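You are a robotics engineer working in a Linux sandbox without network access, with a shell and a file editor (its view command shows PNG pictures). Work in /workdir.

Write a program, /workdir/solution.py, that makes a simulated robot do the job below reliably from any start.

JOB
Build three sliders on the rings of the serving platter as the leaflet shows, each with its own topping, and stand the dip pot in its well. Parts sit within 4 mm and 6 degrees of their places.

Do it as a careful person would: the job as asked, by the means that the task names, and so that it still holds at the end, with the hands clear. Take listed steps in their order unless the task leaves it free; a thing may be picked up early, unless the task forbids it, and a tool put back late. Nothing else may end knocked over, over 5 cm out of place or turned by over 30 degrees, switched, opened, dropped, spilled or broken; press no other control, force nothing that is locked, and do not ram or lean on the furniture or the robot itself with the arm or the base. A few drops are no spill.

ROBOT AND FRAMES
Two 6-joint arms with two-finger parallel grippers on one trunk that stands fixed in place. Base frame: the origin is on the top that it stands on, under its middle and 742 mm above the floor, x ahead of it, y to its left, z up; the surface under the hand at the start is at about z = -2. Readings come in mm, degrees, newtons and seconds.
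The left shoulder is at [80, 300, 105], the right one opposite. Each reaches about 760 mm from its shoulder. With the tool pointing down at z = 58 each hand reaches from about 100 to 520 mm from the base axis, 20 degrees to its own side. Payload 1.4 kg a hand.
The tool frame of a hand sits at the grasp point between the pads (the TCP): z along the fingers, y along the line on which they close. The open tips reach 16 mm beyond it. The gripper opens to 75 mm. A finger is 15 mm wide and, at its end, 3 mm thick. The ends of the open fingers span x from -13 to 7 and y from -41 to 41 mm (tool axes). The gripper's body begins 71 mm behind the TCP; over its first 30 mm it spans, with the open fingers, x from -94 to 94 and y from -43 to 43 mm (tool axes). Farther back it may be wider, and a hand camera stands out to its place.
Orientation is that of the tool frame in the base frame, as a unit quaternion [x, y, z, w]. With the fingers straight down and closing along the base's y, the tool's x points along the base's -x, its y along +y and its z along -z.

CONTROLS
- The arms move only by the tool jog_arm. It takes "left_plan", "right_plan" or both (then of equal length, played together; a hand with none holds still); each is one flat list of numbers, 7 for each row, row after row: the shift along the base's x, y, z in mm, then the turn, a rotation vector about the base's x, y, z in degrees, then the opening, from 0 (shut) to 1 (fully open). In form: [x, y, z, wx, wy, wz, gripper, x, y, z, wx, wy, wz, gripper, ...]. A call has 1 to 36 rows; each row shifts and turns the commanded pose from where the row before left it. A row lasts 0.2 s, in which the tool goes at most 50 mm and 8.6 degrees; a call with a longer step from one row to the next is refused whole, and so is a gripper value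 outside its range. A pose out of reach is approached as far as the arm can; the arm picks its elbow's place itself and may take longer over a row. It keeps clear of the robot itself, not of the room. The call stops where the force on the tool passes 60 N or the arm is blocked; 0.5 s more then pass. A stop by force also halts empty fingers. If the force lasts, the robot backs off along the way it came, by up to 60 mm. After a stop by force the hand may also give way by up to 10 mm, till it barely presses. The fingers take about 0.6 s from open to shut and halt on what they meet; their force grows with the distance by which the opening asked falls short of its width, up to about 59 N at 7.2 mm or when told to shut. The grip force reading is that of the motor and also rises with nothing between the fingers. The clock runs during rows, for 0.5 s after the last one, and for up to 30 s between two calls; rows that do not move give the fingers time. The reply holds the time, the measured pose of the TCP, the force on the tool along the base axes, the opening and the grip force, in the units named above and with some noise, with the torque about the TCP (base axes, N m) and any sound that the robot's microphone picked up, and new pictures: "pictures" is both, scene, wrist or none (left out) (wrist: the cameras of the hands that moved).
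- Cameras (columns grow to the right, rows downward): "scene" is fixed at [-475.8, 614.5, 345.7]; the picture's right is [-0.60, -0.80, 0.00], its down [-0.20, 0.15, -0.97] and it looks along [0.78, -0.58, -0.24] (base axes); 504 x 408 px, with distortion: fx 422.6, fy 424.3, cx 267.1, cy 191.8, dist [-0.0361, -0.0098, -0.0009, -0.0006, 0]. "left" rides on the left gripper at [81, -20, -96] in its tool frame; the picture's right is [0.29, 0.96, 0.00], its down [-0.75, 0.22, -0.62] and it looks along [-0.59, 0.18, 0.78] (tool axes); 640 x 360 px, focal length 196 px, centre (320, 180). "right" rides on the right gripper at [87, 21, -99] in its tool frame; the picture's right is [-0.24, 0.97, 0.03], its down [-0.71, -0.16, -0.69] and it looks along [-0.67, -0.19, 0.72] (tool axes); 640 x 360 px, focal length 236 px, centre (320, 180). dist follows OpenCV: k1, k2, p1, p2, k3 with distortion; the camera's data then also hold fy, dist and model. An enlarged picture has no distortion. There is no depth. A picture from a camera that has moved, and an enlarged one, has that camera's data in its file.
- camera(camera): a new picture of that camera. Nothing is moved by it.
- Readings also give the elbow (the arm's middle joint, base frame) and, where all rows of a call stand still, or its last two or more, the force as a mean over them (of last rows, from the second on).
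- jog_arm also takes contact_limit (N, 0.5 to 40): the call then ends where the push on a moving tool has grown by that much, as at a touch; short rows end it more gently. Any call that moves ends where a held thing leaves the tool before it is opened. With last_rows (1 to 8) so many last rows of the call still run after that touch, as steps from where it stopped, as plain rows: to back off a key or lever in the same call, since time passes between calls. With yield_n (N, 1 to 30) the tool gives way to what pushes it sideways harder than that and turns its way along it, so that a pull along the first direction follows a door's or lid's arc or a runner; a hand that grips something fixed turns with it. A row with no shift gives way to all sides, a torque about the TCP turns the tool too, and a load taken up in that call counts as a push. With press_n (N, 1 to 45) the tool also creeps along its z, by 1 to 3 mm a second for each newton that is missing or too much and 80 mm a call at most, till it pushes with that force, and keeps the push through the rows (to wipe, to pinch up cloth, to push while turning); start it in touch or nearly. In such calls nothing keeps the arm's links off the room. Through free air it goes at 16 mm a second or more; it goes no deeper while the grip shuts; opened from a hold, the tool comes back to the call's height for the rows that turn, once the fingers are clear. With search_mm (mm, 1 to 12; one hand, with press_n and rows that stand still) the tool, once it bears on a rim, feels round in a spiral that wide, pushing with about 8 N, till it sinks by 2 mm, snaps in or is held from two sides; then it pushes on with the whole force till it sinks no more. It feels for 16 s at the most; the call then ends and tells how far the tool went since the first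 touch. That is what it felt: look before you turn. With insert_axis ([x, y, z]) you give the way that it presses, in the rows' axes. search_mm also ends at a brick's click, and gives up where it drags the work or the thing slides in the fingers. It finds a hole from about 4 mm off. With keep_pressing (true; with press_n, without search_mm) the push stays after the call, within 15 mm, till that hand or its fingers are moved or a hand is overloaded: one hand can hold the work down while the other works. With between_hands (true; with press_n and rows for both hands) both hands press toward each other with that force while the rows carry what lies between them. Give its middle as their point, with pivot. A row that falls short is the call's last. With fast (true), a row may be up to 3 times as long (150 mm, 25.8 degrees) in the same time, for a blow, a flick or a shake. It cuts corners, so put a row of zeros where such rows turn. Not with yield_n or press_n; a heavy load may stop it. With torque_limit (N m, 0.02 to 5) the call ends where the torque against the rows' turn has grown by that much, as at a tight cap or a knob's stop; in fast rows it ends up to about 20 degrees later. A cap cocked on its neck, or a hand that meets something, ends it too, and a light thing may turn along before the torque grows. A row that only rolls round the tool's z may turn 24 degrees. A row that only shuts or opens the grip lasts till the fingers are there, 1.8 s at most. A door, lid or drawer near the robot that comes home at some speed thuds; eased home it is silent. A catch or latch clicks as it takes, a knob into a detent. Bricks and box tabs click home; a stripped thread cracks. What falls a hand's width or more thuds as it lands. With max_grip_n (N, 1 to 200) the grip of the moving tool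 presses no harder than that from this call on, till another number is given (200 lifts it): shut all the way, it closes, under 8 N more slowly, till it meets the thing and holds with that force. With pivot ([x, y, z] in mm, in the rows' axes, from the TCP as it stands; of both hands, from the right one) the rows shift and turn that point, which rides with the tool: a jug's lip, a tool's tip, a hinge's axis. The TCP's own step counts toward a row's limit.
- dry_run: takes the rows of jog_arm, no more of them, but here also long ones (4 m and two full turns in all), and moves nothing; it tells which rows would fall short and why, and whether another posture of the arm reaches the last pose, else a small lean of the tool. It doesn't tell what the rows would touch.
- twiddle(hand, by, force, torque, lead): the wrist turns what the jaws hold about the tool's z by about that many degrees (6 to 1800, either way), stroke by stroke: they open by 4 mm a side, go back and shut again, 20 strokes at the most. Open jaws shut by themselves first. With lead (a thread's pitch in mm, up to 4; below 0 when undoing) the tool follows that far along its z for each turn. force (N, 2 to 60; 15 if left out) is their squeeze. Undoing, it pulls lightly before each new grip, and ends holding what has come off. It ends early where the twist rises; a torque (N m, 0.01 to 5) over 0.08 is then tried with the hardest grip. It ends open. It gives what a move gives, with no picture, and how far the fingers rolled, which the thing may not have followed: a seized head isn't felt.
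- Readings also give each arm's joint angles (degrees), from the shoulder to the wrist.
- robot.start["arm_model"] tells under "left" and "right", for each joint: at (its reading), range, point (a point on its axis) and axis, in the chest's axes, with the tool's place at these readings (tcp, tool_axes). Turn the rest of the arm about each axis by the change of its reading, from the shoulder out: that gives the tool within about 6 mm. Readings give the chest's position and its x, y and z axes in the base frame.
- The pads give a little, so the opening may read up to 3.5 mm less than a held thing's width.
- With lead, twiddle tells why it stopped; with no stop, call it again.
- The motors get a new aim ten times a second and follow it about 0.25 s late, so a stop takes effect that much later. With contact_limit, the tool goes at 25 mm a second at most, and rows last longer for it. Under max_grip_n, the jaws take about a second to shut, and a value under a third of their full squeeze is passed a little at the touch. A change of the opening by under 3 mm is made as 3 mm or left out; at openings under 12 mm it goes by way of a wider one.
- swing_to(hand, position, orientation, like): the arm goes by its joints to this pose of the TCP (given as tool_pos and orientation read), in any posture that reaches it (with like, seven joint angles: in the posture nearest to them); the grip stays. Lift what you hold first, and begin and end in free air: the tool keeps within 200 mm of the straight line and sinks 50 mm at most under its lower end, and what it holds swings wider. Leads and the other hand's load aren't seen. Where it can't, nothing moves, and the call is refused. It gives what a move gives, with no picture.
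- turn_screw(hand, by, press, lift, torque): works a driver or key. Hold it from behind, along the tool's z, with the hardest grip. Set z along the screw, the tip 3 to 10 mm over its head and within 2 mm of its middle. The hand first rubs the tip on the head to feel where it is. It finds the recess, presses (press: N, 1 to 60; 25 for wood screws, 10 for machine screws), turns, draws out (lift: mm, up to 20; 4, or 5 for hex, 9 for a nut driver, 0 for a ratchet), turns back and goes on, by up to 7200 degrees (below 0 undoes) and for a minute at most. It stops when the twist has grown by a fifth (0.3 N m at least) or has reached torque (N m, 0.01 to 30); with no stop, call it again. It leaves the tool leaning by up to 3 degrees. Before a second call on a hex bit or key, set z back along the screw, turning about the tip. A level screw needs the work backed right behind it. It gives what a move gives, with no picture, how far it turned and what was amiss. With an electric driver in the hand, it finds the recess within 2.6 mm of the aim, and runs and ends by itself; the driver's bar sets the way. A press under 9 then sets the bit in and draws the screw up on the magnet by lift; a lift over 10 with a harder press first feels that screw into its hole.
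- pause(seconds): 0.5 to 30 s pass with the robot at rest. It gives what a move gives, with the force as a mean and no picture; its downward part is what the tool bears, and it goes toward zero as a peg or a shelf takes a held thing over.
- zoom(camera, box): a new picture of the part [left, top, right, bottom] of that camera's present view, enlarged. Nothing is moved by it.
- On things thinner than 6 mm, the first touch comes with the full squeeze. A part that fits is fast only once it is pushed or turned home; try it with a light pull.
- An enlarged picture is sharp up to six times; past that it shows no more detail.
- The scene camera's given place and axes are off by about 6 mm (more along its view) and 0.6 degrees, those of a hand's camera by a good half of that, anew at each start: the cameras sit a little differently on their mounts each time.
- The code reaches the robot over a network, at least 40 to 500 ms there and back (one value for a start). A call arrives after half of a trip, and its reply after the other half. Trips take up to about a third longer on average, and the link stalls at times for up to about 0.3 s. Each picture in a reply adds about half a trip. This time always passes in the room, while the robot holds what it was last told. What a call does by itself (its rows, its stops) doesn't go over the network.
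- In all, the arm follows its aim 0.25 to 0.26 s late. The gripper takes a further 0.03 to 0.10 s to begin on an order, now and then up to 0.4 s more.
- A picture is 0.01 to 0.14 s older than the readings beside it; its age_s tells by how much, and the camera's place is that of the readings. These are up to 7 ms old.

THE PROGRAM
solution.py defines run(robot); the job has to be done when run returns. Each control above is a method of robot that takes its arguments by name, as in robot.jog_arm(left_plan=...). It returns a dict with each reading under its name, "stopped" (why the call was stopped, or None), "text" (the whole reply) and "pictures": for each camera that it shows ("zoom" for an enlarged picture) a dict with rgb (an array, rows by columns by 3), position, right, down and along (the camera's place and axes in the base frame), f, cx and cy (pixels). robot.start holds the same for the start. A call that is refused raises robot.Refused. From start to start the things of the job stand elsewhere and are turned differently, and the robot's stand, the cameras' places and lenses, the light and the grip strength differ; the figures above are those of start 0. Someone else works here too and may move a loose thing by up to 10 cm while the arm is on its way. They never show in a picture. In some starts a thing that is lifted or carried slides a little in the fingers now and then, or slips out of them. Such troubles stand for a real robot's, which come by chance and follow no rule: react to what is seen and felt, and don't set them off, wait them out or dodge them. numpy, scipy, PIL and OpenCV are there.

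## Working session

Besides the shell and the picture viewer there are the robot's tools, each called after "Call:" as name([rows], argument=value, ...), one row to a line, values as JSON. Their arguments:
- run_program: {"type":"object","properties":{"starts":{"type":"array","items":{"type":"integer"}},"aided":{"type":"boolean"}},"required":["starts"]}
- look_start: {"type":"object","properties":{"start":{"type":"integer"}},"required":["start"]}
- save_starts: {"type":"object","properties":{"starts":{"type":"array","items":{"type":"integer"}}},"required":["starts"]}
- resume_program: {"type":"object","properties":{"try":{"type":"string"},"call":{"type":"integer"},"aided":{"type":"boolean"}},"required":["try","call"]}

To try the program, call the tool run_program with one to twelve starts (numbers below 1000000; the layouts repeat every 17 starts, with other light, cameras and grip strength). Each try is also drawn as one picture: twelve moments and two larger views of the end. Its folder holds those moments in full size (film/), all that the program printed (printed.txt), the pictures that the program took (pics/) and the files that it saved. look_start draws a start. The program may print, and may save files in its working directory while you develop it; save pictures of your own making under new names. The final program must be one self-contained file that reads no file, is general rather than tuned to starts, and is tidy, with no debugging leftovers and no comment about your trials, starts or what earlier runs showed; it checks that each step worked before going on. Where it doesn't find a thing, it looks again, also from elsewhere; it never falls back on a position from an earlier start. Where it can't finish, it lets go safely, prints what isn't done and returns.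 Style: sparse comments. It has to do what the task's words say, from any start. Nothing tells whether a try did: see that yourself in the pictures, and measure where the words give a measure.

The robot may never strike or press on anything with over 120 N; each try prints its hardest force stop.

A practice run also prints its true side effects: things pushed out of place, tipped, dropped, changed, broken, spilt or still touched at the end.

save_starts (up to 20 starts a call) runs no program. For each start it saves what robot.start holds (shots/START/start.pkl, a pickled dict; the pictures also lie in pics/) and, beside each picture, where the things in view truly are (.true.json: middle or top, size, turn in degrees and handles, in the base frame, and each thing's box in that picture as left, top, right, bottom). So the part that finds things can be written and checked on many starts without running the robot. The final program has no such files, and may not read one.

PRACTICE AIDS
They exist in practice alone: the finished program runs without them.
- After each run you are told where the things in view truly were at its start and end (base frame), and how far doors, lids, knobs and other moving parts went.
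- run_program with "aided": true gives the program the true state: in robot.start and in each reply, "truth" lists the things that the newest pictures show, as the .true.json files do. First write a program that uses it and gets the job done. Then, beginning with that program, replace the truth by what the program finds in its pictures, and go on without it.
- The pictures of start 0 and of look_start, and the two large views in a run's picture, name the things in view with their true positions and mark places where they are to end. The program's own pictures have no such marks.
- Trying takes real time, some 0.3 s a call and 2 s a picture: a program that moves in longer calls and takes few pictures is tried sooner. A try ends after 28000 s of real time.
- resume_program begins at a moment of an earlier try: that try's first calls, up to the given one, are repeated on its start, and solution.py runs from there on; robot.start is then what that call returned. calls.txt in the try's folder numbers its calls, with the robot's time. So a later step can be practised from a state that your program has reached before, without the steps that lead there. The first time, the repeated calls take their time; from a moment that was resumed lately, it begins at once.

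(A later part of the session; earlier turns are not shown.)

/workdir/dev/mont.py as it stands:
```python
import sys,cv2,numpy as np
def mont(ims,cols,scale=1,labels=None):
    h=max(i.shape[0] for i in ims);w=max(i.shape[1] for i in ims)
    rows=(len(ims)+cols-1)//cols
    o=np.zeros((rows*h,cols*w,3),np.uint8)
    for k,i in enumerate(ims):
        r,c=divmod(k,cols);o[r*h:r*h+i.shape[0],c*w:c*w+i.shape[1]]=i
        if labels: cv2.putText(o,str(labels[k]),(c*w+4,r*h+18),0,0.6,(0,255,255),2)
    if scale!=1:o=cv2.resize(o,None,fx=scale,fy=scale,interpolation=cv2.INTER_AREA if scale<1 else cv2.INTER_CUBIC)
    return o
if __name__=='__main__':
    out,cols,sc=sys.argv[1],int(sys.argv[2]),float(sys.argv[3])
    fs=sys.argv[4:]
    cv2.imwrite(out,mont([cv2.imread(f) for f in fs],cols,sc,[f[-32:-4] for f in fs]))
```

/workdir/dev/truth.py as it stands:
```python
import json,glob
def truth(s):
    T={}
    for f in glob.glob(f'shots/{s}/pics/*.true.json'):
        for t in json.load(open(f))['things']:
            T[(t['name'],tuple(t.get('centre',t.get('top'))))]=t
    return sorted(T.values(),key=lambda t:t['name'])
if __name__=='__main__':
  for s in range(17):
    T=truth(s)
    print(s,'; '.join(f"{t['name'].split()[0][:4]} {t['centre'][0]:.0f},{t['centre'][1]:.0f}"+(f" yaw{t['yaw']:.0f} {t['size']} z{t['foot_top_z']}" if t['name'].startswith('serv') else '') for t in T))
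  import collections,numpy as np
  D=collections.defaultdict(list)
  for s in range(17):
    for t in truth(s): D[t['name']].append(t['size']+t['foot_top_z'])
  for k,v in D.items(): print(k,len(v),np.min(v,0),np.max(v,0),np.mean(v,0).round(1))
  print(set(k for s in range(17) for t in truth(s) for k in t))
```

View /workdir/dev/m1.png

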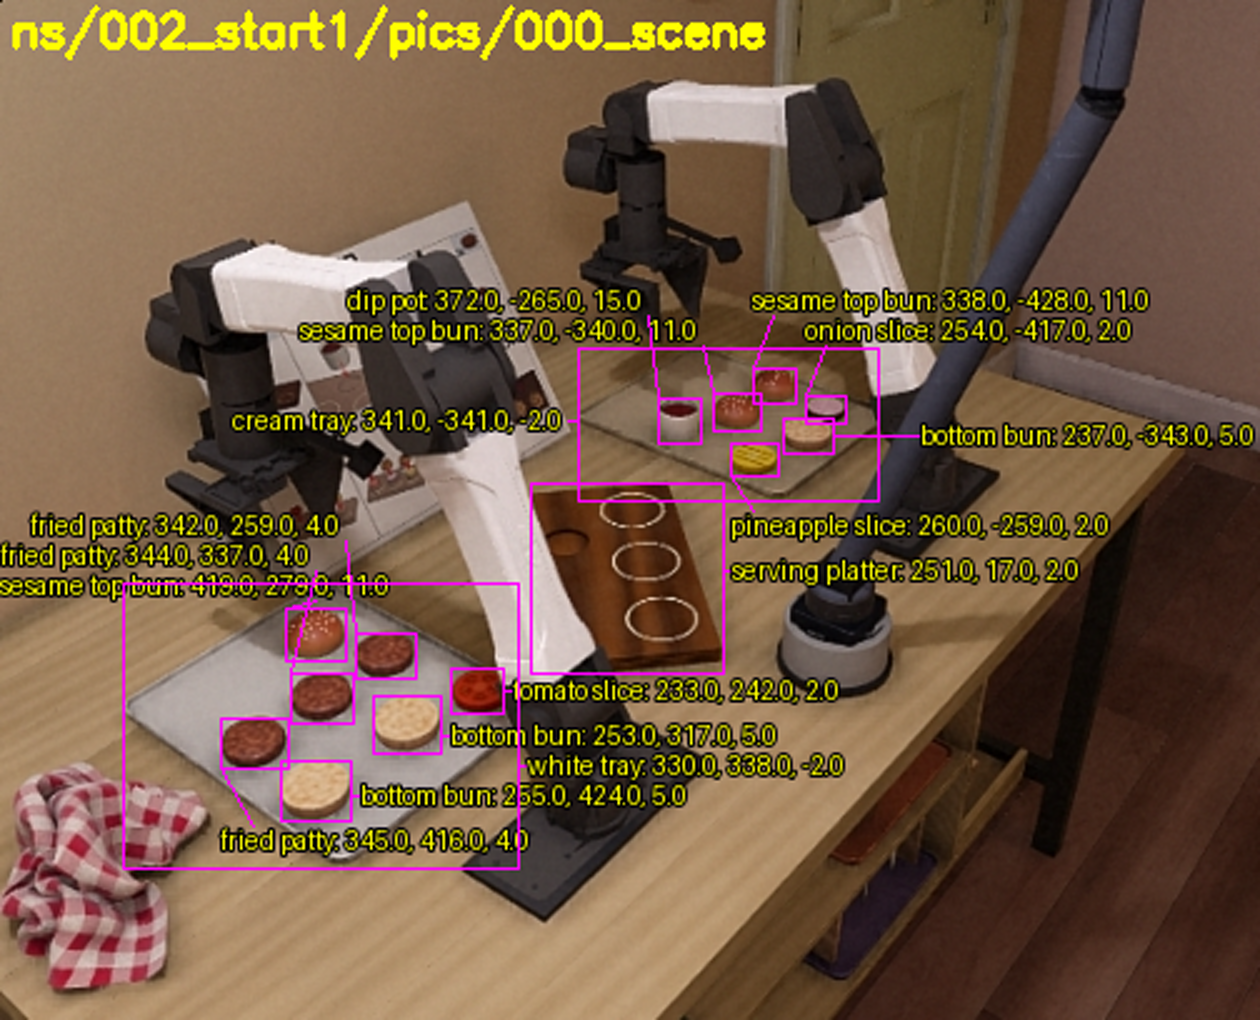

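```bash
cd /workdir && cat > solution.py <<'E'
import time
def run(robot):
    print(robot.start.get('truth'))
    for box in ([85,5,325,210],[85,40,205,140],[190,5,310,105],[110,110,230,210],[200,60,320,160],[200,150,380,280]):
        t=time.time()
        r=robot.zoom(camera='scene',box=box)
        print(time.time()-t,r['text'],{k:(v if k!='rgb' else v.shape) for k,v in r['pictures']['zoom'].items()})
    for cam,box in (('left',[0,0,640,360]),('right',[160,0,480,240]),('left',[200,100,420,260])):
        t=time.time()
        r=robot.zoom(camera=cam,box=box)
        print(time.time()-t,r['text'],{k:(v if k!='rgb' else v.shape) for k,v in r['pictures']['zoom'].items()})
    r=robot.camera(camera='left')
    print(r.keys(),r['text'])
    r=robot.jog_arm(left_plan=[0,0,20,0,0,0,1]*3,right_plan=[0,0,20,0,0,0,1]*3,pictures='wrist')
    print(r.keys(),r['text'])
    r=robot.dry_run(left_plan=[0,-600,-100,0,0,0,1])
    print(r)
E
```

```text
(no output)
```

Call:
run_program(starts=[3], aided=true)

```text
start 3: the program ran to its end; ended at 4 s after 12 calls; force stops 0; side effects: none; picture: runs/003_start3/film.png
truly, at the start (base frame, mm): serving platter middle [344.0, -207.0, 9.0], turned 95.0 degrees; bottom bun middle [262.0, -552.0, 12.0], turned 62.0 degrees; fried patty middle [375.0, 190.0, 11.0], turned -90.0 degrees; tomato slice middle [279.0, 175.0, 8.0], turned -55.0 degrees; sesame top bun middle [349.0, -613.0, 18.0], turned -92.0 degrees; bottom bun middle [265.0, 96.0, 12.0], turned 63.0 degrees; fried patty middle [376.0, 108.0, 11.0], turned -40.0 degrees; onion slice middle [263.0, -622.0, 8.0], turned -38.0 degrees; sesame top bun middle [371.0, -542.0, 18.0], turned 102.0 degrees; bottom bun middle [300.0, 19.0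, 12.0], turned -160.0 degrees; fried patty middle [376.0, 26.0, 11.0], turned 10.0 degrees; pineapple slice middle [258.0, -459.0, 9.0], turned 12.0 degrees; sesame top bun middle [463.0, 64.0, 18.0], turned 68.0 degrees; dip pot middle [373.0, -454.0, 22.0], turned 25.0 degrees; napkin middle [351.0, 369.0, 25.0], its own corners [[388.0, 415.0, 0.0], [227.0, 385.0, 8.0], [383.0, 299.0, 35.0], [473.0, 325.0, 2.0]], 21% lying open; cream tray middle [348.0, -538.0, 5.0], turned -88.0 degrees
truly, at the end (base frame, mm): serving platter middle [344.0, -207.0, 9.0], turned 95.0 degrees; bottom bun middle [262.0, -552.0, 12.0], turned 62.0 degrees; fried patty middle [375.0, 190.0, 11.0], turned -90.0 degrees; tomato slice middle [279.0, 175.0, 8.0], turned -55.0 degrees; sesame top bun middle [349.0, -613.0, 18.0], turned -92.0 degrees; bottom bun middle [265.0, 96.0, 12.0], turned 63.0 degrees; fried patty middle [376.0, 108.0, 11.0], turned -40.0 degrees; onion slice middle [263.0, -622.0, 8.0], turned -38.0 degrees; sesame top bun middle [371.0, -542.0, 18.0], turned 102.0 degrees; bottom bun middle [300.0, 19.0, 12.0], turned -160.0 degrees; fried patty middle [376.0, 26.0, 11.0], turned 10.0 degrees; pineapple slice middle [258.0, -459.0, 9.0], turned 12.0 degrees; sesame top bun middle [463.0, 64.0, 18.0], turned 68.0 degrees; dip pot middle [373.0, -454.0, 22.0], turned 25.0 degrees; napkin middle [351.0, 369.0, 25.0], its own corners [[388.0, 415.0, 0.0], [227.0, 385.0, 8.0], [383.0, 299.0, 35.0], [473.0, 325.0, 2.0]], 21% lying open; cream tray middle [348.0, -538.0, 5.0], turned -88.0 degrees
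 at its end (1 is at the shoulder); short by 375.0 mm and 0.0 degrees; no clear posture reaches the last pose from here)', 'truth': [{'name': 'serving platter', 'centre': [344.0, -207.0, 9.0], 'size': [308.0, 164.0, 18.0], 'yaw': 95.0, 'tilt': 0, 'foot_top_z': [-1.0, 18.0]}, {'name': 'bottom bun', 'centre': [262.0, -552.0, 12.0], 'size': [59.0, 59.0, 16.0], 'yaw': 62.0, 'tilt': 0, 'foot_top_z': [3.0, 20.0]}, {'name': 'fried patty', 'centre': [375.0, 190.0, 11.0], 'size': [57.0, 56.0, 14.0], 'yaw': -90.0, 'tilt': 0, 'foot_top_z': [3.0, 18.0]}, {'name': 'tomato slice', 'centre': [279.0, 175.0, 8.0], 'size': [53.0, 52.0, 10.0], 'yaw': -55.0, 'tilt': 0, 'foot_top_z': [3.0, 14.0]}, {'name': 'sesame top bun', 'centre': [349.0, -613.0, 18.0], 'size': [59.0, 59.0, 29.0], 'yaw': -92.0, 'tilt': 0, 'foot_top_z': [3.0, 32.0]}, {'name': 'bottom bun', 'centre': [265.0, 96.0, 12.0], 'size': [59.0, 59.0, 16.0], 'yaw': 63.0, 'tilt': 0, 'foot_top_z': [3.0, 20.0]}, {'name': 'fried patty', 'centre': [376.0, 108.0, 11.0], 'size': [57.0, 56.0, 14.0], 'yaw': -40.0, 'tilt': 0, 'foot_top_z': [3.0, 18.0]}, {'name': 'onion slice', 'centre': [263.0, -622.0, 8.0], 'size': [51.0, 50.0, 10.0], 'yaw': -38.0, 'tilt': 0, 'foot_top_z': [3.0, 14.0]}, {'name': 'sesame top bun', 'centre': [371.0, -542.0, 18.0], 'size': [59.0, 59.0, 29.0], 'yaw': 102.0, 'tilt': 0, 'foot_top_z': [3.0, 32.0]}, {'name': 'bottom bun', 'centre': [300.0, 19.0, 12.0], 'size': [59.0, 59.0, 16.0], 'yaw': -160.0, 'tilt': 0, 'foot_top_z': [3.0, 20.0]}, {'name': 'fried patty', 'centre': [376.0, 26.0, 11.0], 'size': [57.0, 56.0, 14.0], 'yaw': 10.0, 'tilt': 0, 'foot_top_z': [3.0, 18.0]}, {'name': 'pineapple slice', 'centre': [258.0, -459.0, 9.0], 'size': [56.0, 55.0, 11.0], 'yaw': 12.0, 'tilt': 0, 'foot_top_z': [3.0, 15.0]}, {'name': 'sesame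 top bun', 'centre': [463.0, 64.0, 18.0], 'size': [59.0, 59.0, 29.0], 'yaw': 68.0, 'tilt': 0, 'foot_top_z': [3.0, 32.0]}, {'name': 'dip pot', 'centre': [373.0, -454.0, 22.0], 'size': [53.0, 52.0, 37.0], 'yaw': 25.0, 'tilt': 0, 'foot_top_z': [3.0, 40.0]}, {'name': 'napkin', 'centre': [351.0, 369.0, 25.0], 'corners': [[227.0, 385.0, 8.0], [367.0, 258.0, 8.0], [473.0, 325.0, 2.0], [352.0, 441.0, 32.0]], 'top_z': 75.0, 'own_corners': [[388.0, 415.0, 0.0], [227.0, 385.0, 8.0], [383.0, 299.0, 35.0], [473.0, 325.0, 2.0]], 'lies_open': 0.21}, {'name': 'cream tray', 'centre': [348.0, -538.0, 5.0], 'size': [263.0, 321.0, 12.0], 'yaw': -88.0, 'tilt': 0, 'foot_top_z': [-1.0, 11.0]}], 'pictures': {}}
```

```bash
cd /workdir && ls -R runs/003_start3; cut -c1-700 runs/003_start3/printed.txt; cat runs/003_start3/calls.txt | cut -c1-200
```

```text
runs/003_start3:
calls.txt
film
film.png
pics
printed.txt
solution.py

runs/003_start3/film:
00_0s.png
01_0s.png
02_0s.png
03_0s.png
04_0s.png
05_0s.png
06_4s.png
07_4s.png
08_4s.png
09_4s.png
10_4s.png
11_4s.png

runs/003_start3/pics:
000_left.json
000_left.png
000_right.json
000_right.png
000_scene.json
000_scene.png
001_zoom.json
001_zoom.png
002_zoom.json
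002_zoom.png
003_zoom.json
003_zoom.png
004_zoom.json
004_zoom.png
005_zoom.json
005_zoom.png
006_zoom.json
006_zoom.png
007_zoom.json
007_zoom.png
008_zoom.json
008_zoom.png
009_zoom.json
009_zoom.png
010_left.json
010_left.png
011_left.json
011_left.png
011_right.json
011_right.png
[{'name': 'serving platter', 'centre': [344.0, -207.0, 9.0], 'size': [308.0, 164.0, 18.0], 'yaw': 95.0, 'tilt': 0, 'foot_top_z': [-1.0, 18.0]}, {'name': 'bottom bun', 'centre': [262.0, -552.0, 12.0], 'size': [59.0, 59.0, 16.0], 'yaw': 62.0, 'tilt': 0, 'foot_top_z': [3.0, 20.0]}, {'name': 'fried patty', 'centre': [375.0, 190.0, 11.0], 'size': [57.0, 56.0, 14.0], 'yaw': -90.0, 'tilt': 0, 'foot_top_z': [3.0, 18.0]}, {'name': 'tomato slice', 'centre': [279.0, 175.0, 8.0], 'size': [53.0, 52.0, 10.0], 'yaw': -55.0, 'tilt': 0, 'foot_top_z': [3.0, 14.0]}, {'name': 'sesame top bun', 'centre': [349.0, -613.0, 18.0], 'size': [59.0, 59.0, 29.0], 'yaw': -92.0, 'tilt': 0, 'foot_top_z': [3.0, 32.0]}, {'nam
0.3963050842285156 1.96 times; it has an f, cx and cy of its own {'position': array([-235.6,  322. ,  802.5]), 'right': array([-0.6276, -0.7785,  0.    ]), 'down': array([-0.553 ,  0.4458, -0.7039]), 'along': array([ 0.548 , -0.4418, -0.7103]), 'f': 1063.5, 'cx': 375.7, 'cy': 402.1, 'age_s': 0.065, 'rgb': (408, 504, 3)}
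0.38626742362976074 3.99 times; it has an f, cx and cy of its own {'position': array([-235.6,  322. ,  802.5]), 'right': array([-0.6276, -0.7785,  0.    ]), 'down': array([-0.553 ,  0.4458, -0.7039]), 'along': array([ 0.548 , -0.4418, -0.7103]), 'f': 2169.3, 'cx': 744.3, 'cy': 676.2, 'age_s': 0.068, 'rgb': (408, 504, 3)}
0.3548393249511719 4.00 times; it has an f, cx and cy of its own {'position': array([-235.6,  322. ,  802.5]), 'right': array([-0.6276, -0.7785,  0.    ]), 'down': array([-0.553 ,  0.4458, -0.7039]), 'along': array([ 0.548 , -0.4418, -0.7103]), 'f': 2174.9, 'cx': 321.2, 'cy': 817.9, 'age_s': 0.061, 'rgb': (408, 504, 3)}
0.37506961822509766 4.05 times; it has an f, cx and cy of its own {'position': array([-235.6,  322. ,  802.5]), 'right': array([-0.6276, -0.7785,  0.    ]), 'down': array([-0.553 ,  0.4458, -0.7039]), 'along': array([ 0.548 , -0.4418, -0.7103]), 'f': 2197.2, 'cx': 646.9, 'cy': 395.6, 'age_s': 0.044, 'rgb': (408, 504, 3)}
0.3612360954284668 4.04 times; it has an f, cx and cy of its own {'position': array([-235.6,  322. ,  802.5]), 'right': array([-0.6276, -0.7785,  0.    ]), 'down': array([-0.553 ,  0.4458, -0.7039]), 'along': array([ 0.548 , -0.4418, -0.7103]), 'f': 2195.4, 'cx': 280.8, 'cy': 598.0, 'age_s': 0.036, 'rgb': (408, 504, 3)}
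0.37563514709472656 2.79 times; it has an f, cx and cy of its own {'position': array([-235.6,  322. ,  802.5]), 'right': array([-0.6276, -0.7785,  0.    ]), 'down': array([-0.553 ,  0.4458, -0.7039]), 'along': array([ 0.548 , -0.4418, -0.7103]), 'f': 1517.3, 'cx': 187.6, 'cy': 181.3, 'age_s': 0.096, 'rgb': (408, 504, 3)}
0.38463759422302246 1.00 times; it has an f, cx and cy of its own {'position': array([316.1, 277.3, 225.4]), 'right': array([-0.1378,  0.9904,  0.0128]), 'down': array([0.6902, 0.0867, 0.7185]), 'along': array([ 0.7105,  0.1078, -0.6954]), 'f': 221.5, 'cx': 320.0, 'cy': 180.0, 'age_s': 0.031, 'rgb': (360, 640, 3)}
0.38551855087280273 1.50 times; it has an f, cx and cy of its own {'position': array([ 122. , -509.4,  223.3]), 'right': array([0.2883, 0.9563, 0.0484]), 'down': array([ 0.6954, -0.2439,  0.676 ]), 'along': array([ 0.6582, -0.1612, -0.7353]), 'f': 303.9, 'cx': 320.0, 'cy': 270.0, 'age_s': 0.022, 'rgb': (360, 640, 3)}
0.38466668128967285 2.25 times; it has an f, cx and cy of its own {'position': array([316.1, 277.3, 225.4]), 'right': array([-0.1378,  0.9904,  0.0128]), 'down': array([0.6902, 0.0867, 0.7185]), 'along': array([ 0.7105,  0.1078, -0.6954]), 'f': 498.3, 'cx': 342.5, 'cy': 180.0, 'age_s': 0.02, 'rgb': (360, 640, 3)}
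dict_keys(['stopped', 'text', 'taken', 'truth', 'pictures']) taken
dict_keys(['stopped', 'text', 'time', 'left_tool_pos', 'left_orientation', 'left_ft_force', 'left_wrist_torque', 'left_grip_width', 'left_gripper_force', 'left_joint angles', 'left_elbow', 'left hand out of reach, approached as far as the arm can', 'right_tool_pos', 'right_orientation', 'right_ft_force', 'right_wrist_torque', 'right_grip_width', 'right_gripper_force', 'right_joint angles', 'right_elbow', "left joints allow a turn about the tool's z of", "right joints allow a turn about the tool's z of", 'chest position', 'chest axes', 'truth', 'pictures']) time: 3.8
left_tool_pos: [398.2, 296.4, 155.6]
left_orientation: [-0.003, 1.0, -0.004, 0.006]
left_ft_force: [-4.7, 0.1, -2.0]
left_wrist_torque: [-0.02, -0.03, -0.02]
left_grip_width: 74.9
left_gripper_force: 0.0
left_joint angles: [0.3, 25.3, 0.0, 66.5, 87.6, 89.6, 0.6]
left_elbow: [192.9, 298.8, 344.1]
left hand out of reach, approached as far as the arm can: row 2 (row 2: joint 4 at its end (1 is at the shoulder); short by 15.0 mm and 0.0 degrees)
right_tool_pos: [199.8, -521.3, 170.1]
right_orientation: [0.006, 1.0, -0.003, 0.0]
right_ft_force: [-1.5, 3.2, -1.4]
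right_wrist_torque: [0.0, 0.02, 0.03]
right_grip_width: 74.9
right_gripper_force: 0.1
right_joint angles: [-50.3, 4.0, 0.0, 90.2, 85.5, 90.1, -49.6]
right_elbow: [84.8, -328.8, 367.9]
left joints allow a turn about the tool's z of: [120.0, -120.0]
right joints allow a turn about the tool's z of: [180.0, -60.0]
chest position: [-0.1, 0.0, 104.9]
chest axes: [[1.0, 0.0, 0.0], [0.0, 1.0, 0.0], [0.0, 0.0, 1.0]]
{'stopped': None, 'text': 'left hand would fall short: row 1 (row 1: joint 4 at its end (1 is at the shoulder); short by 375.0 mm and 0.0 degrees; no clear posture reaches the last pose from here)', 'left hand would fall short': 'row 1 (row 1: joint 4 at its end (1 is at the shoulder); short by 375.0 mm and 0.0 degrees; no clear posture reaches the last pose from here)', 'truth': [{'name': 'serving platter', 'centre': [344.0, -207.0, 9.0], 'size': [308.0, 164.0, 18.0], 'yaw': 95.0, 'tilt': 0, 'foot_top_z': [-1.0, 18.0]}, {'name': 'bottom bun', 'centre': [262.0, -552.0, 12.0], 'size': [59.0, 59.0, 16.0], 'yaw': 62.0, 'tilt': 0, 'foot_top_z': [3.0, 20.0]}, {'name': 'fried patty', 'centre': [37
1 0.1 s zoom
2 0.4 s zoom
3 0.6 s zoom
4 0.9 s zoom
5 1.1 s zoom
6 1.4 s zoom
7 1.7 s zoom
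8 1.9 s zoom
9 2.2 s zoom
10 2.4 s camera
11 3.8 s jog_arm
12 4.1 s dry_run
```

```bash
cd /workdir && python3 dev/mont.py dev/m1.png 3 1.2 runs/003_start3/pics/00[1-6]_zoom.png
```

```text
(no output)
```

View /workdir/dev/m1.png

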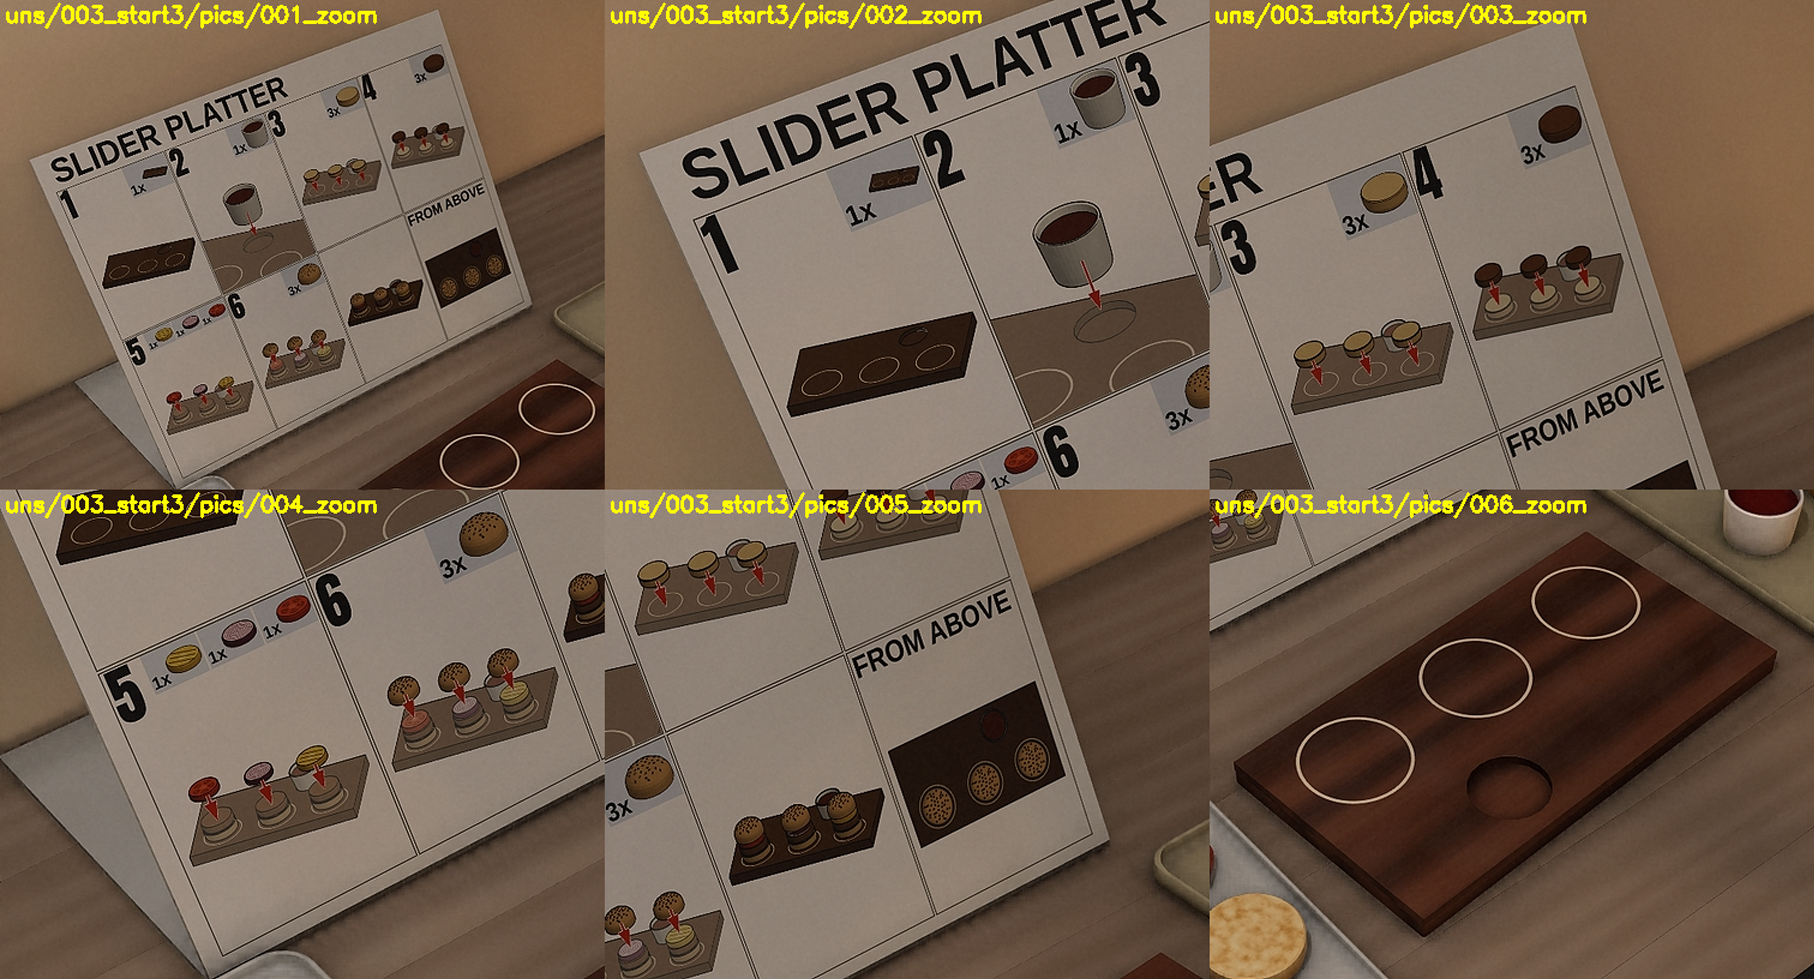

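View /workdir/runs/003_start3/film.png

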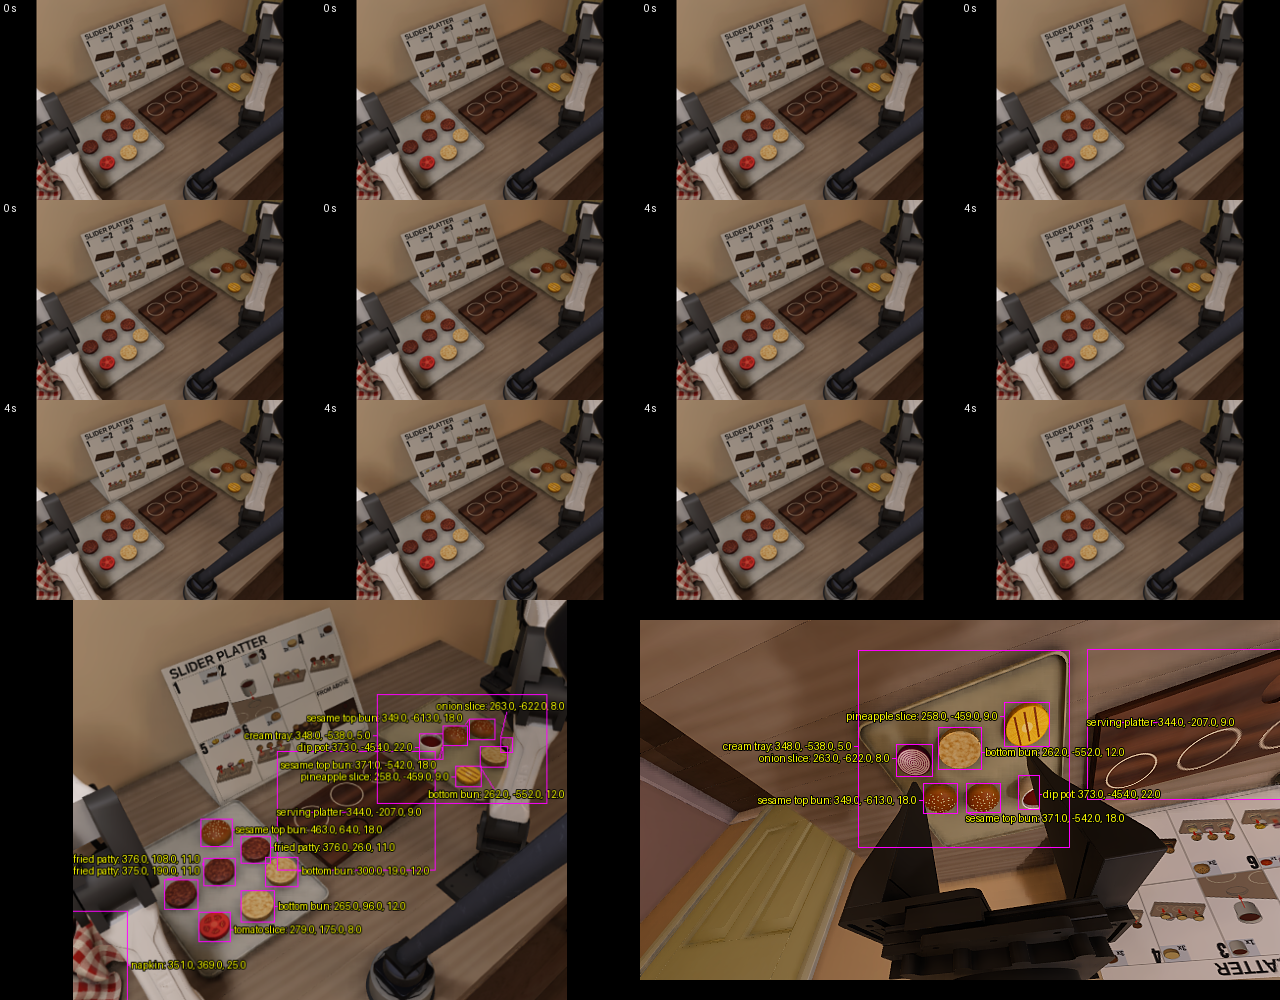

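Call:
save_starts(starts=[17,18,19,20,21,22,34,37,54,71])

```text
shots/17: start.pkl, pics/000_scene.true.json, pics/000_right.true.json, pics/000_left.true.json
shots/18: start.pkl, pics/000_scene.true.json, pics/000_right.true.json, pics/000_left.true.json
shots/19: start.pkl, pics/000_scene.true.json, pics/000_right.true.json, pics/000_left.true.json
shots/20: start.pkl, pics/000_scene.true.json, pics/000_right.true.json, pics/000_left.true.json
shots/21: start.pkl, pics/000_scene.true.json, pics/000_right.true.json, pics/000_left.true.json
shots/22: start.pkl, pics/000_scene.true.json, pics/000_right.true.json, pics/000_left.true.json
shots/34: start.pkl, pics/000_scene.true.json, pics/000_right.true.json, pics/000_left.true.json
shots/37: start.pkl, pics/000_scene.true.json, pics/000_right.true.json, pics/000_left.true.json
shots/54: start.pkl, pics/000_scene.true.json, pics/000_right.true.json, pics/000_left.true.json
shots/71: start.pkl, pics/000_scene.true.json, pics/000_right.true.json, pics/000_left.true.json
```

```bash
cd /workdir && python3 - <<'E'
import sys; sys.path.insert(0,'dev')
from truth import truth
import pickle,numpy as np
from scipy.spatial.transform import Rotation as R
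np.set_printoptions(precision=2,suppress=True,linewidth=200)
for s in [0,17,34,3,20,37,54,71,1,18]:
    T=truth(s)
    print(s,'; '.join(f"{t['name'].split()[0][:4]} {t['centre'][0]:.0f},{t['centre'][1]:.0f}"+(f" yaw{t['yaw']:.0f} {t['size']} z{t['foot_top_z']}" if t['name'].startswith('serv') else '') for t in T))
for s in list(range(23))+[34,37]:
    st=pickle.load(open(f'shots/{s}/start.pkl','rb'))
    o=[]
    for h in('left','right'):
        p=st['pictures'][h];Rt=R.from_quat(st[h+'_orientation']).as_matrix()
        o+= [st[h+'_tool_pos'],(Rt.T@(p['position']-st[h+'_tool_pos'])).round(0),Rt.T@p['along'],p['f'],'dist' in p]
    print(s,*o,st['pictures']['scene']['position'],st['pictures']['scene']['f'])
E
python3 dev/mont.py dev/m1.png 4 0.75 shots/{1,2,4,5,6,7,8,9,10,11,12,13}/pics/000_{left,right}.png
```

```text
0 bott 213,454; bott 204,366; bott 253,291; crea 376,-276; dip 386,-179; frie 320,460; frie 328,382; frie 336,304; onio 308,-369; pine 278,-215; serv 270,80 yaw-17 [279.0, 149.0, 17.0] z[-2.0, 14.0]; sesa 423,320; sesa 375,-274; sesa 390,-349; toma 270,-280; whit 314,381
17 bott 213,454; bott 204,366; bott 253,291; crea 376,-276; dip 386,-179; frie 320,460; frie 328,382; frie 336,304; onio 308,-369; pine 278,-215; serv 270,80 yaw-17 [279.0, 149.0, 17.0] z[-2.0, 14.0]; sesa 423,320; sesa 375,-274; sesa 390,-349; toma 270,-280; whit 314,381
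34 bott 213,454; bott 204,366; bott 253,291; crea 376,-276; dip 386,-179; frie 320,460; frie 328,382; frie 336,304; onio 308,-369; pine 278,-215; serv 270,80 yaw-17 [279.0, 149.0, 17.0] z[-2.0, 14.0]; sesa 423,320; sesa 375,-274; sesa 390,-349; toma 270,-280; whit 314,381
3 bott 262,-552; bott 265,96; bott 300,19; crea 348,-538; dip 373,-454; frie 375,190; frie 376,108; frie 376,26; napk 351,369; onio 263,-622; pine 258,-459; serv 344,-207 yaw95 [308.0, 164.0, 18.0] z[-1.0, 18.0]; sesa 349,-613; sesa 371,-542; sesa 463,64; toma 279,175
20 bott 262,-552; bott 265,96; bott 300,19; crea 348,-538; dip 373,-454; frie 375,190; frie 376,108; frie 376,26; napk 351,369; onio 263,-622; pine 258,-459; serv 344,-207 yaw95 [308.0, 164.0, 18.0] z[-1.0, 18.0]; sesa 349,-613; sesa 371,-542; sesa 463,64; toma 279,175
37 bott 262,-552; bott 265,96; bott 300,19; crea 348,-538; dip 373,-454; frie 375,190; frie 376,108; frie 376,26; napk 351,369; onio 263,-622; pine 258,-459; serv 344,-207 yaw95 [308.0, 164.0, 18.0] z[-1.0, 18.0]; sesa 349,-613; sesa 371,-542; sesa 463,64; toma 279,175
54 bott 262,-552; bott 265,96; bott 300,19; crea 348,-538; dip 373,-454; frie 375,190; frie 376,108; frie 376,26; napk 351,369; onio 263,-622; pine 258,-459; serv 344,-207 yaw95 [308.0, 164.0, 18.0] z[-1.0, 18.0]; sesa 349,-613; sesa 371,-542; sesa 463,64; toma 279,175
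71 bott 262,-552; bott 265,96; bott 300,19; crea 348,-538; dip 373,-454; frie 375,190; frie 376,108; frie 376,26; napk 351,369; onio 263,-622; pine 258,-459; serv 344,-207 yaw95 [308.0, 164.0, 18.0] z[-1.0, 18.0]; sesa 349,-613; sesa 371,-542; sesa 463,64; toma 279,175
1 bott 255,424; bott 253,317; bott 237,-343; crea 341,-341; dip 372,-265; frie 345,416; frie 344,337; frie 342,259; onio 254,-417; pine 260,-259; serv 251,17 yaw-44 [305.0, 163.0, 18.0] z[-7.0, 11.0]; sesa 419,279; sesa 337,-340; sesa 338,-428; toma 233,242; whit 330,338
18 bott 255,424; bott 253,317; bott 237,-343; crea 341,-341; dip 372,-265; frie 345,416; frie 344,337; frie 342,259; onio 254,-417; pine 260,-259; serv 251,17 yaw-44 [305.0, 163.0, 18.0] z[-7.0, 11.0]; sesa 419,279; sesa 337,-340; sesa 338,-428; toma 233,242; whit 330,338
0 [399.2, 296.8, 131.6] [ 80. -20. -96.] [-0.59  0.18  0.79] 196.2 False [399.4, -296.7, 130.5] [ 87.  21. -97.] [-0.66 -0.19  0.72] 235.8 False [-475.8  614.5  345.7] 422.6
1 [399.2, 296.0, 130.0] [ 78. -16. -95.] [-0.57  0.18  0.8 ] 233.6 False [399.6, -296.9, 130.9] [ 79.  17. -93.] [-0.69 -0.09  0.72] 202.6 False [-459.3  910.3  799. ] 537.8
2 [399.1, 296.5, 130.1] [ 78. -12. -94.] [-0.67  0.15  0.73] 208.2 False [260.0, -471.9, 130.6] [ 78.  17. -96.] [-0.59 -0.13  0.8 ] 227.5 False [-187.9 -782.  1205.4] 537.8
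3 [398.7, 296.9, 130.2] [ 82. -20. -96.] [-0.71  0.11  0.7 ] 221.5 False [198.9, -520.0, 130.1] [ 77.  10. -93.] [-0.66 -0.16  0.73] 202.6 False [-235.6  322.   802.5] 543.1
4 [399.0, 296.4, 130.0] [ 81. -17. -98.] [-0.7   0.13  0.7 ] 196.3 False [399.1, -296.7, 130.5] [ 82.  22. -96.] [-0.65 -0.16  0.74] 201.6 False [-175.5 -782.2 1009. ] 516.8
5 [399.1, 296.8, 130.8] [ 83. -12. -96.] [-0.65  0.11  0.76] 188.6 False [398.8, -296.8, 130.7] [ 84.  11. -94.] [-0.57 -0.16  0.81] 220.5 False [ -86.4  -12.1 1080.7] 466.9
6 [399.2, 296.4, 130.1] [ 80. -22. -94.] [-0.64  0.2   0.75] 219.8 False [399.7, -296.7, 130.7] [ 81.  12. -93.] [-0.69 -0.12  0.72] 220.8 False [ -94.4 -600.2  837.6] 449.9
7 [399.0, 296.8, 130.2] [ 77. -19. -96.] [-0.58  0.12  0.81] 204.4 False [398.9, -296.3, 130.7] [ 75.  19. -93.] [-0.67 -0.16  0.72] 196.2 False [-354.7  676.5 1059.2] 521.9
8 [399.8, 296.2, 109.3] [ 83. -16. -97.] [-0.57  0.14  0.81] 198.4 False [399.7, -296.6, 130.8] [ 78.  15. -95.] [-0.68 -0.19  0.71] 190.2 False [-325.2 -655.  1023.2] 532.4
9 [399.9, 296.7, 130.4] [ 85. -15. -99.] [-0.58  0.11  0.81] 224.5 False [399.3, -296.9, 130.6] [ 87.  12. -97.] [-0.69 -0.14  0.71] 213.5 False [ -557.1 -1746.8  1282.9] 527.2
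10 [399.4, 296.7, 121.5] [ 81. -16. -94.] [-0.69  0.21  0.7 ] 235.5 False [399.3, -297.2, 130.3] [ 83.  13. -96.] [-0.63 -0.11  0.77] 206.8 False [-423.5 1090.  1199.9] 527.2
11 [398.9, 295.7, 133.5] [ 83. -18. -95.] [-0.69  0.08  0.72] 236.3 False [398.2, -297.8, 132.1] [ 83.  14. -97.] [-0.7  -0.15  0.7 ] 191.5 False [ 121.5 -600.5  787.6] 424.5
12 [399.2, 296.5, 129.8] [ 80. -19. -96.] [-0.65  0.16  0.74] 213.0 False [399.2, -296.3, 130.8] [ 77.  10. -93.] [-0.57 -0.14  0.81] 219.8 False [-219.3 -894.9 1499.3] 532.4
13 [397.8, 296.6, 131.1] [ 77. -15. -94.] [-0.62  0.09  0.78] 194.9 False [399.3, -296.7, 130.7] [ 77.  22. -94.] [-0.64 -0.19  0.75] 215.8 False [-516.2 -878.  1279.3] 532.4
14 [399.0, 296.0, 129.6] [ 78. -18. -95.] [-0.67  0.17  0.72] 218.2 False [399.3, -296.3, 130.7] [ 79.  23. -94.] [-0.63 -0.11  0.77] 187.9 False [-278.7  771.9 1068.5] 532.4
15 [399.7, 296.6, 130.2] [ 76. -19. -97.] [-0.59  0.07  0.8 ] 226.9 False [399.9, -296.7, 130.5] [ 78.  20. -92.] [-0.61 -0.08  0.79] 223.7 False [-321.5  623.1 1178.3] 532.4
16 [399.3, 296.0, 126.7] [ 81. -18. -95.] [-0.63  0.08  0.77] 233.9 False [399.4, -296.8, 130.4] [ 78.  14. -92.] [-0.64 -0.07  0.77] 205.3 False [ -9.6 579.  910.7] 368.8
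17 [398.9, 296.6, 131.5] [ 83. -19. -96.] [-0.66  0.11  0.74] 189.1 False [399.8, -296.8, 130.4] [ 83.  23. -94.] [-0.65 -0.12  0.75] 197.6 False [-379.1 -978.3  635.1] 532.4
18 [399.5, 296.3, 129.7] [ 85. -19. -97.] [-0.63  0.14  0.76] 223.4 False [399.4, -296.8, 130.7] [ 76.  15. -93.] [-0.6  -0.11  0.79] 212.5 False [-252.7 -659.2 1185.2] 527.2
19 [399.5, 296.5, 130.1] [ 85. -15. -98.] [-0.67  0.19  0.72] 233.2 False [260.1, -472.1, 130.8] [ 79.  17. -95.] [-0.7  -0.07  0.71] 233.8 False [ -457.5 -1125.5  1353.7] 532.4
20 [398.9, 297.0, 130.4] [ 83. -15. -98.] [-0.67  0.13  0.73] 193.3 False [199.1, -520.0, 130.3] [ 79.  18. -94.] [-0.65 -0.18  0.74] 205.3 False [-40.2 363.9 892.5] 495.7
21 [399.0, 296.0, 130.0] [ 86. -18. -99.] [-0.62  0.14  0.77] 208.4 False [399.4, -296.8, 130.5] [ 77.  12. -94.] [-0.59 -0.14  0.79] 228.5 False [ -97.6 -813.1 1016.6] 532.4
22 [399.0, 296.8, 130.8] [ 81. -10. -99.] [-0.65  0.2   0.73] 192.2 False [399.2, -296.6, 130.7] [ 83.  12. -97.] [-0.62 -0.08  0.78] 235.9 False [ 148.7 -836.1  344. ] 500.0
34 [399.1, 296.7, 131.8] [ 79. -20. -95.] [-0.62  0.2   0.76] 214.2 False [399.5, -296.5, 130.5] [ 74.  20. -93.] [-0.66 -0.13  0.74] 213.7 False [  80.9 -609.2  825.7] 376.2
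37 [398.9, 297.0, 130.5] [ 85. -21. -98.] [-0.63  0.13  0.77] 196.0 False [199.0, -520.1, 130.3] [ 73.  18. -92.] [-0.68 -0.12  0.72] 219.4 False [ 103.8 -895.8  774. ] 365.4
```

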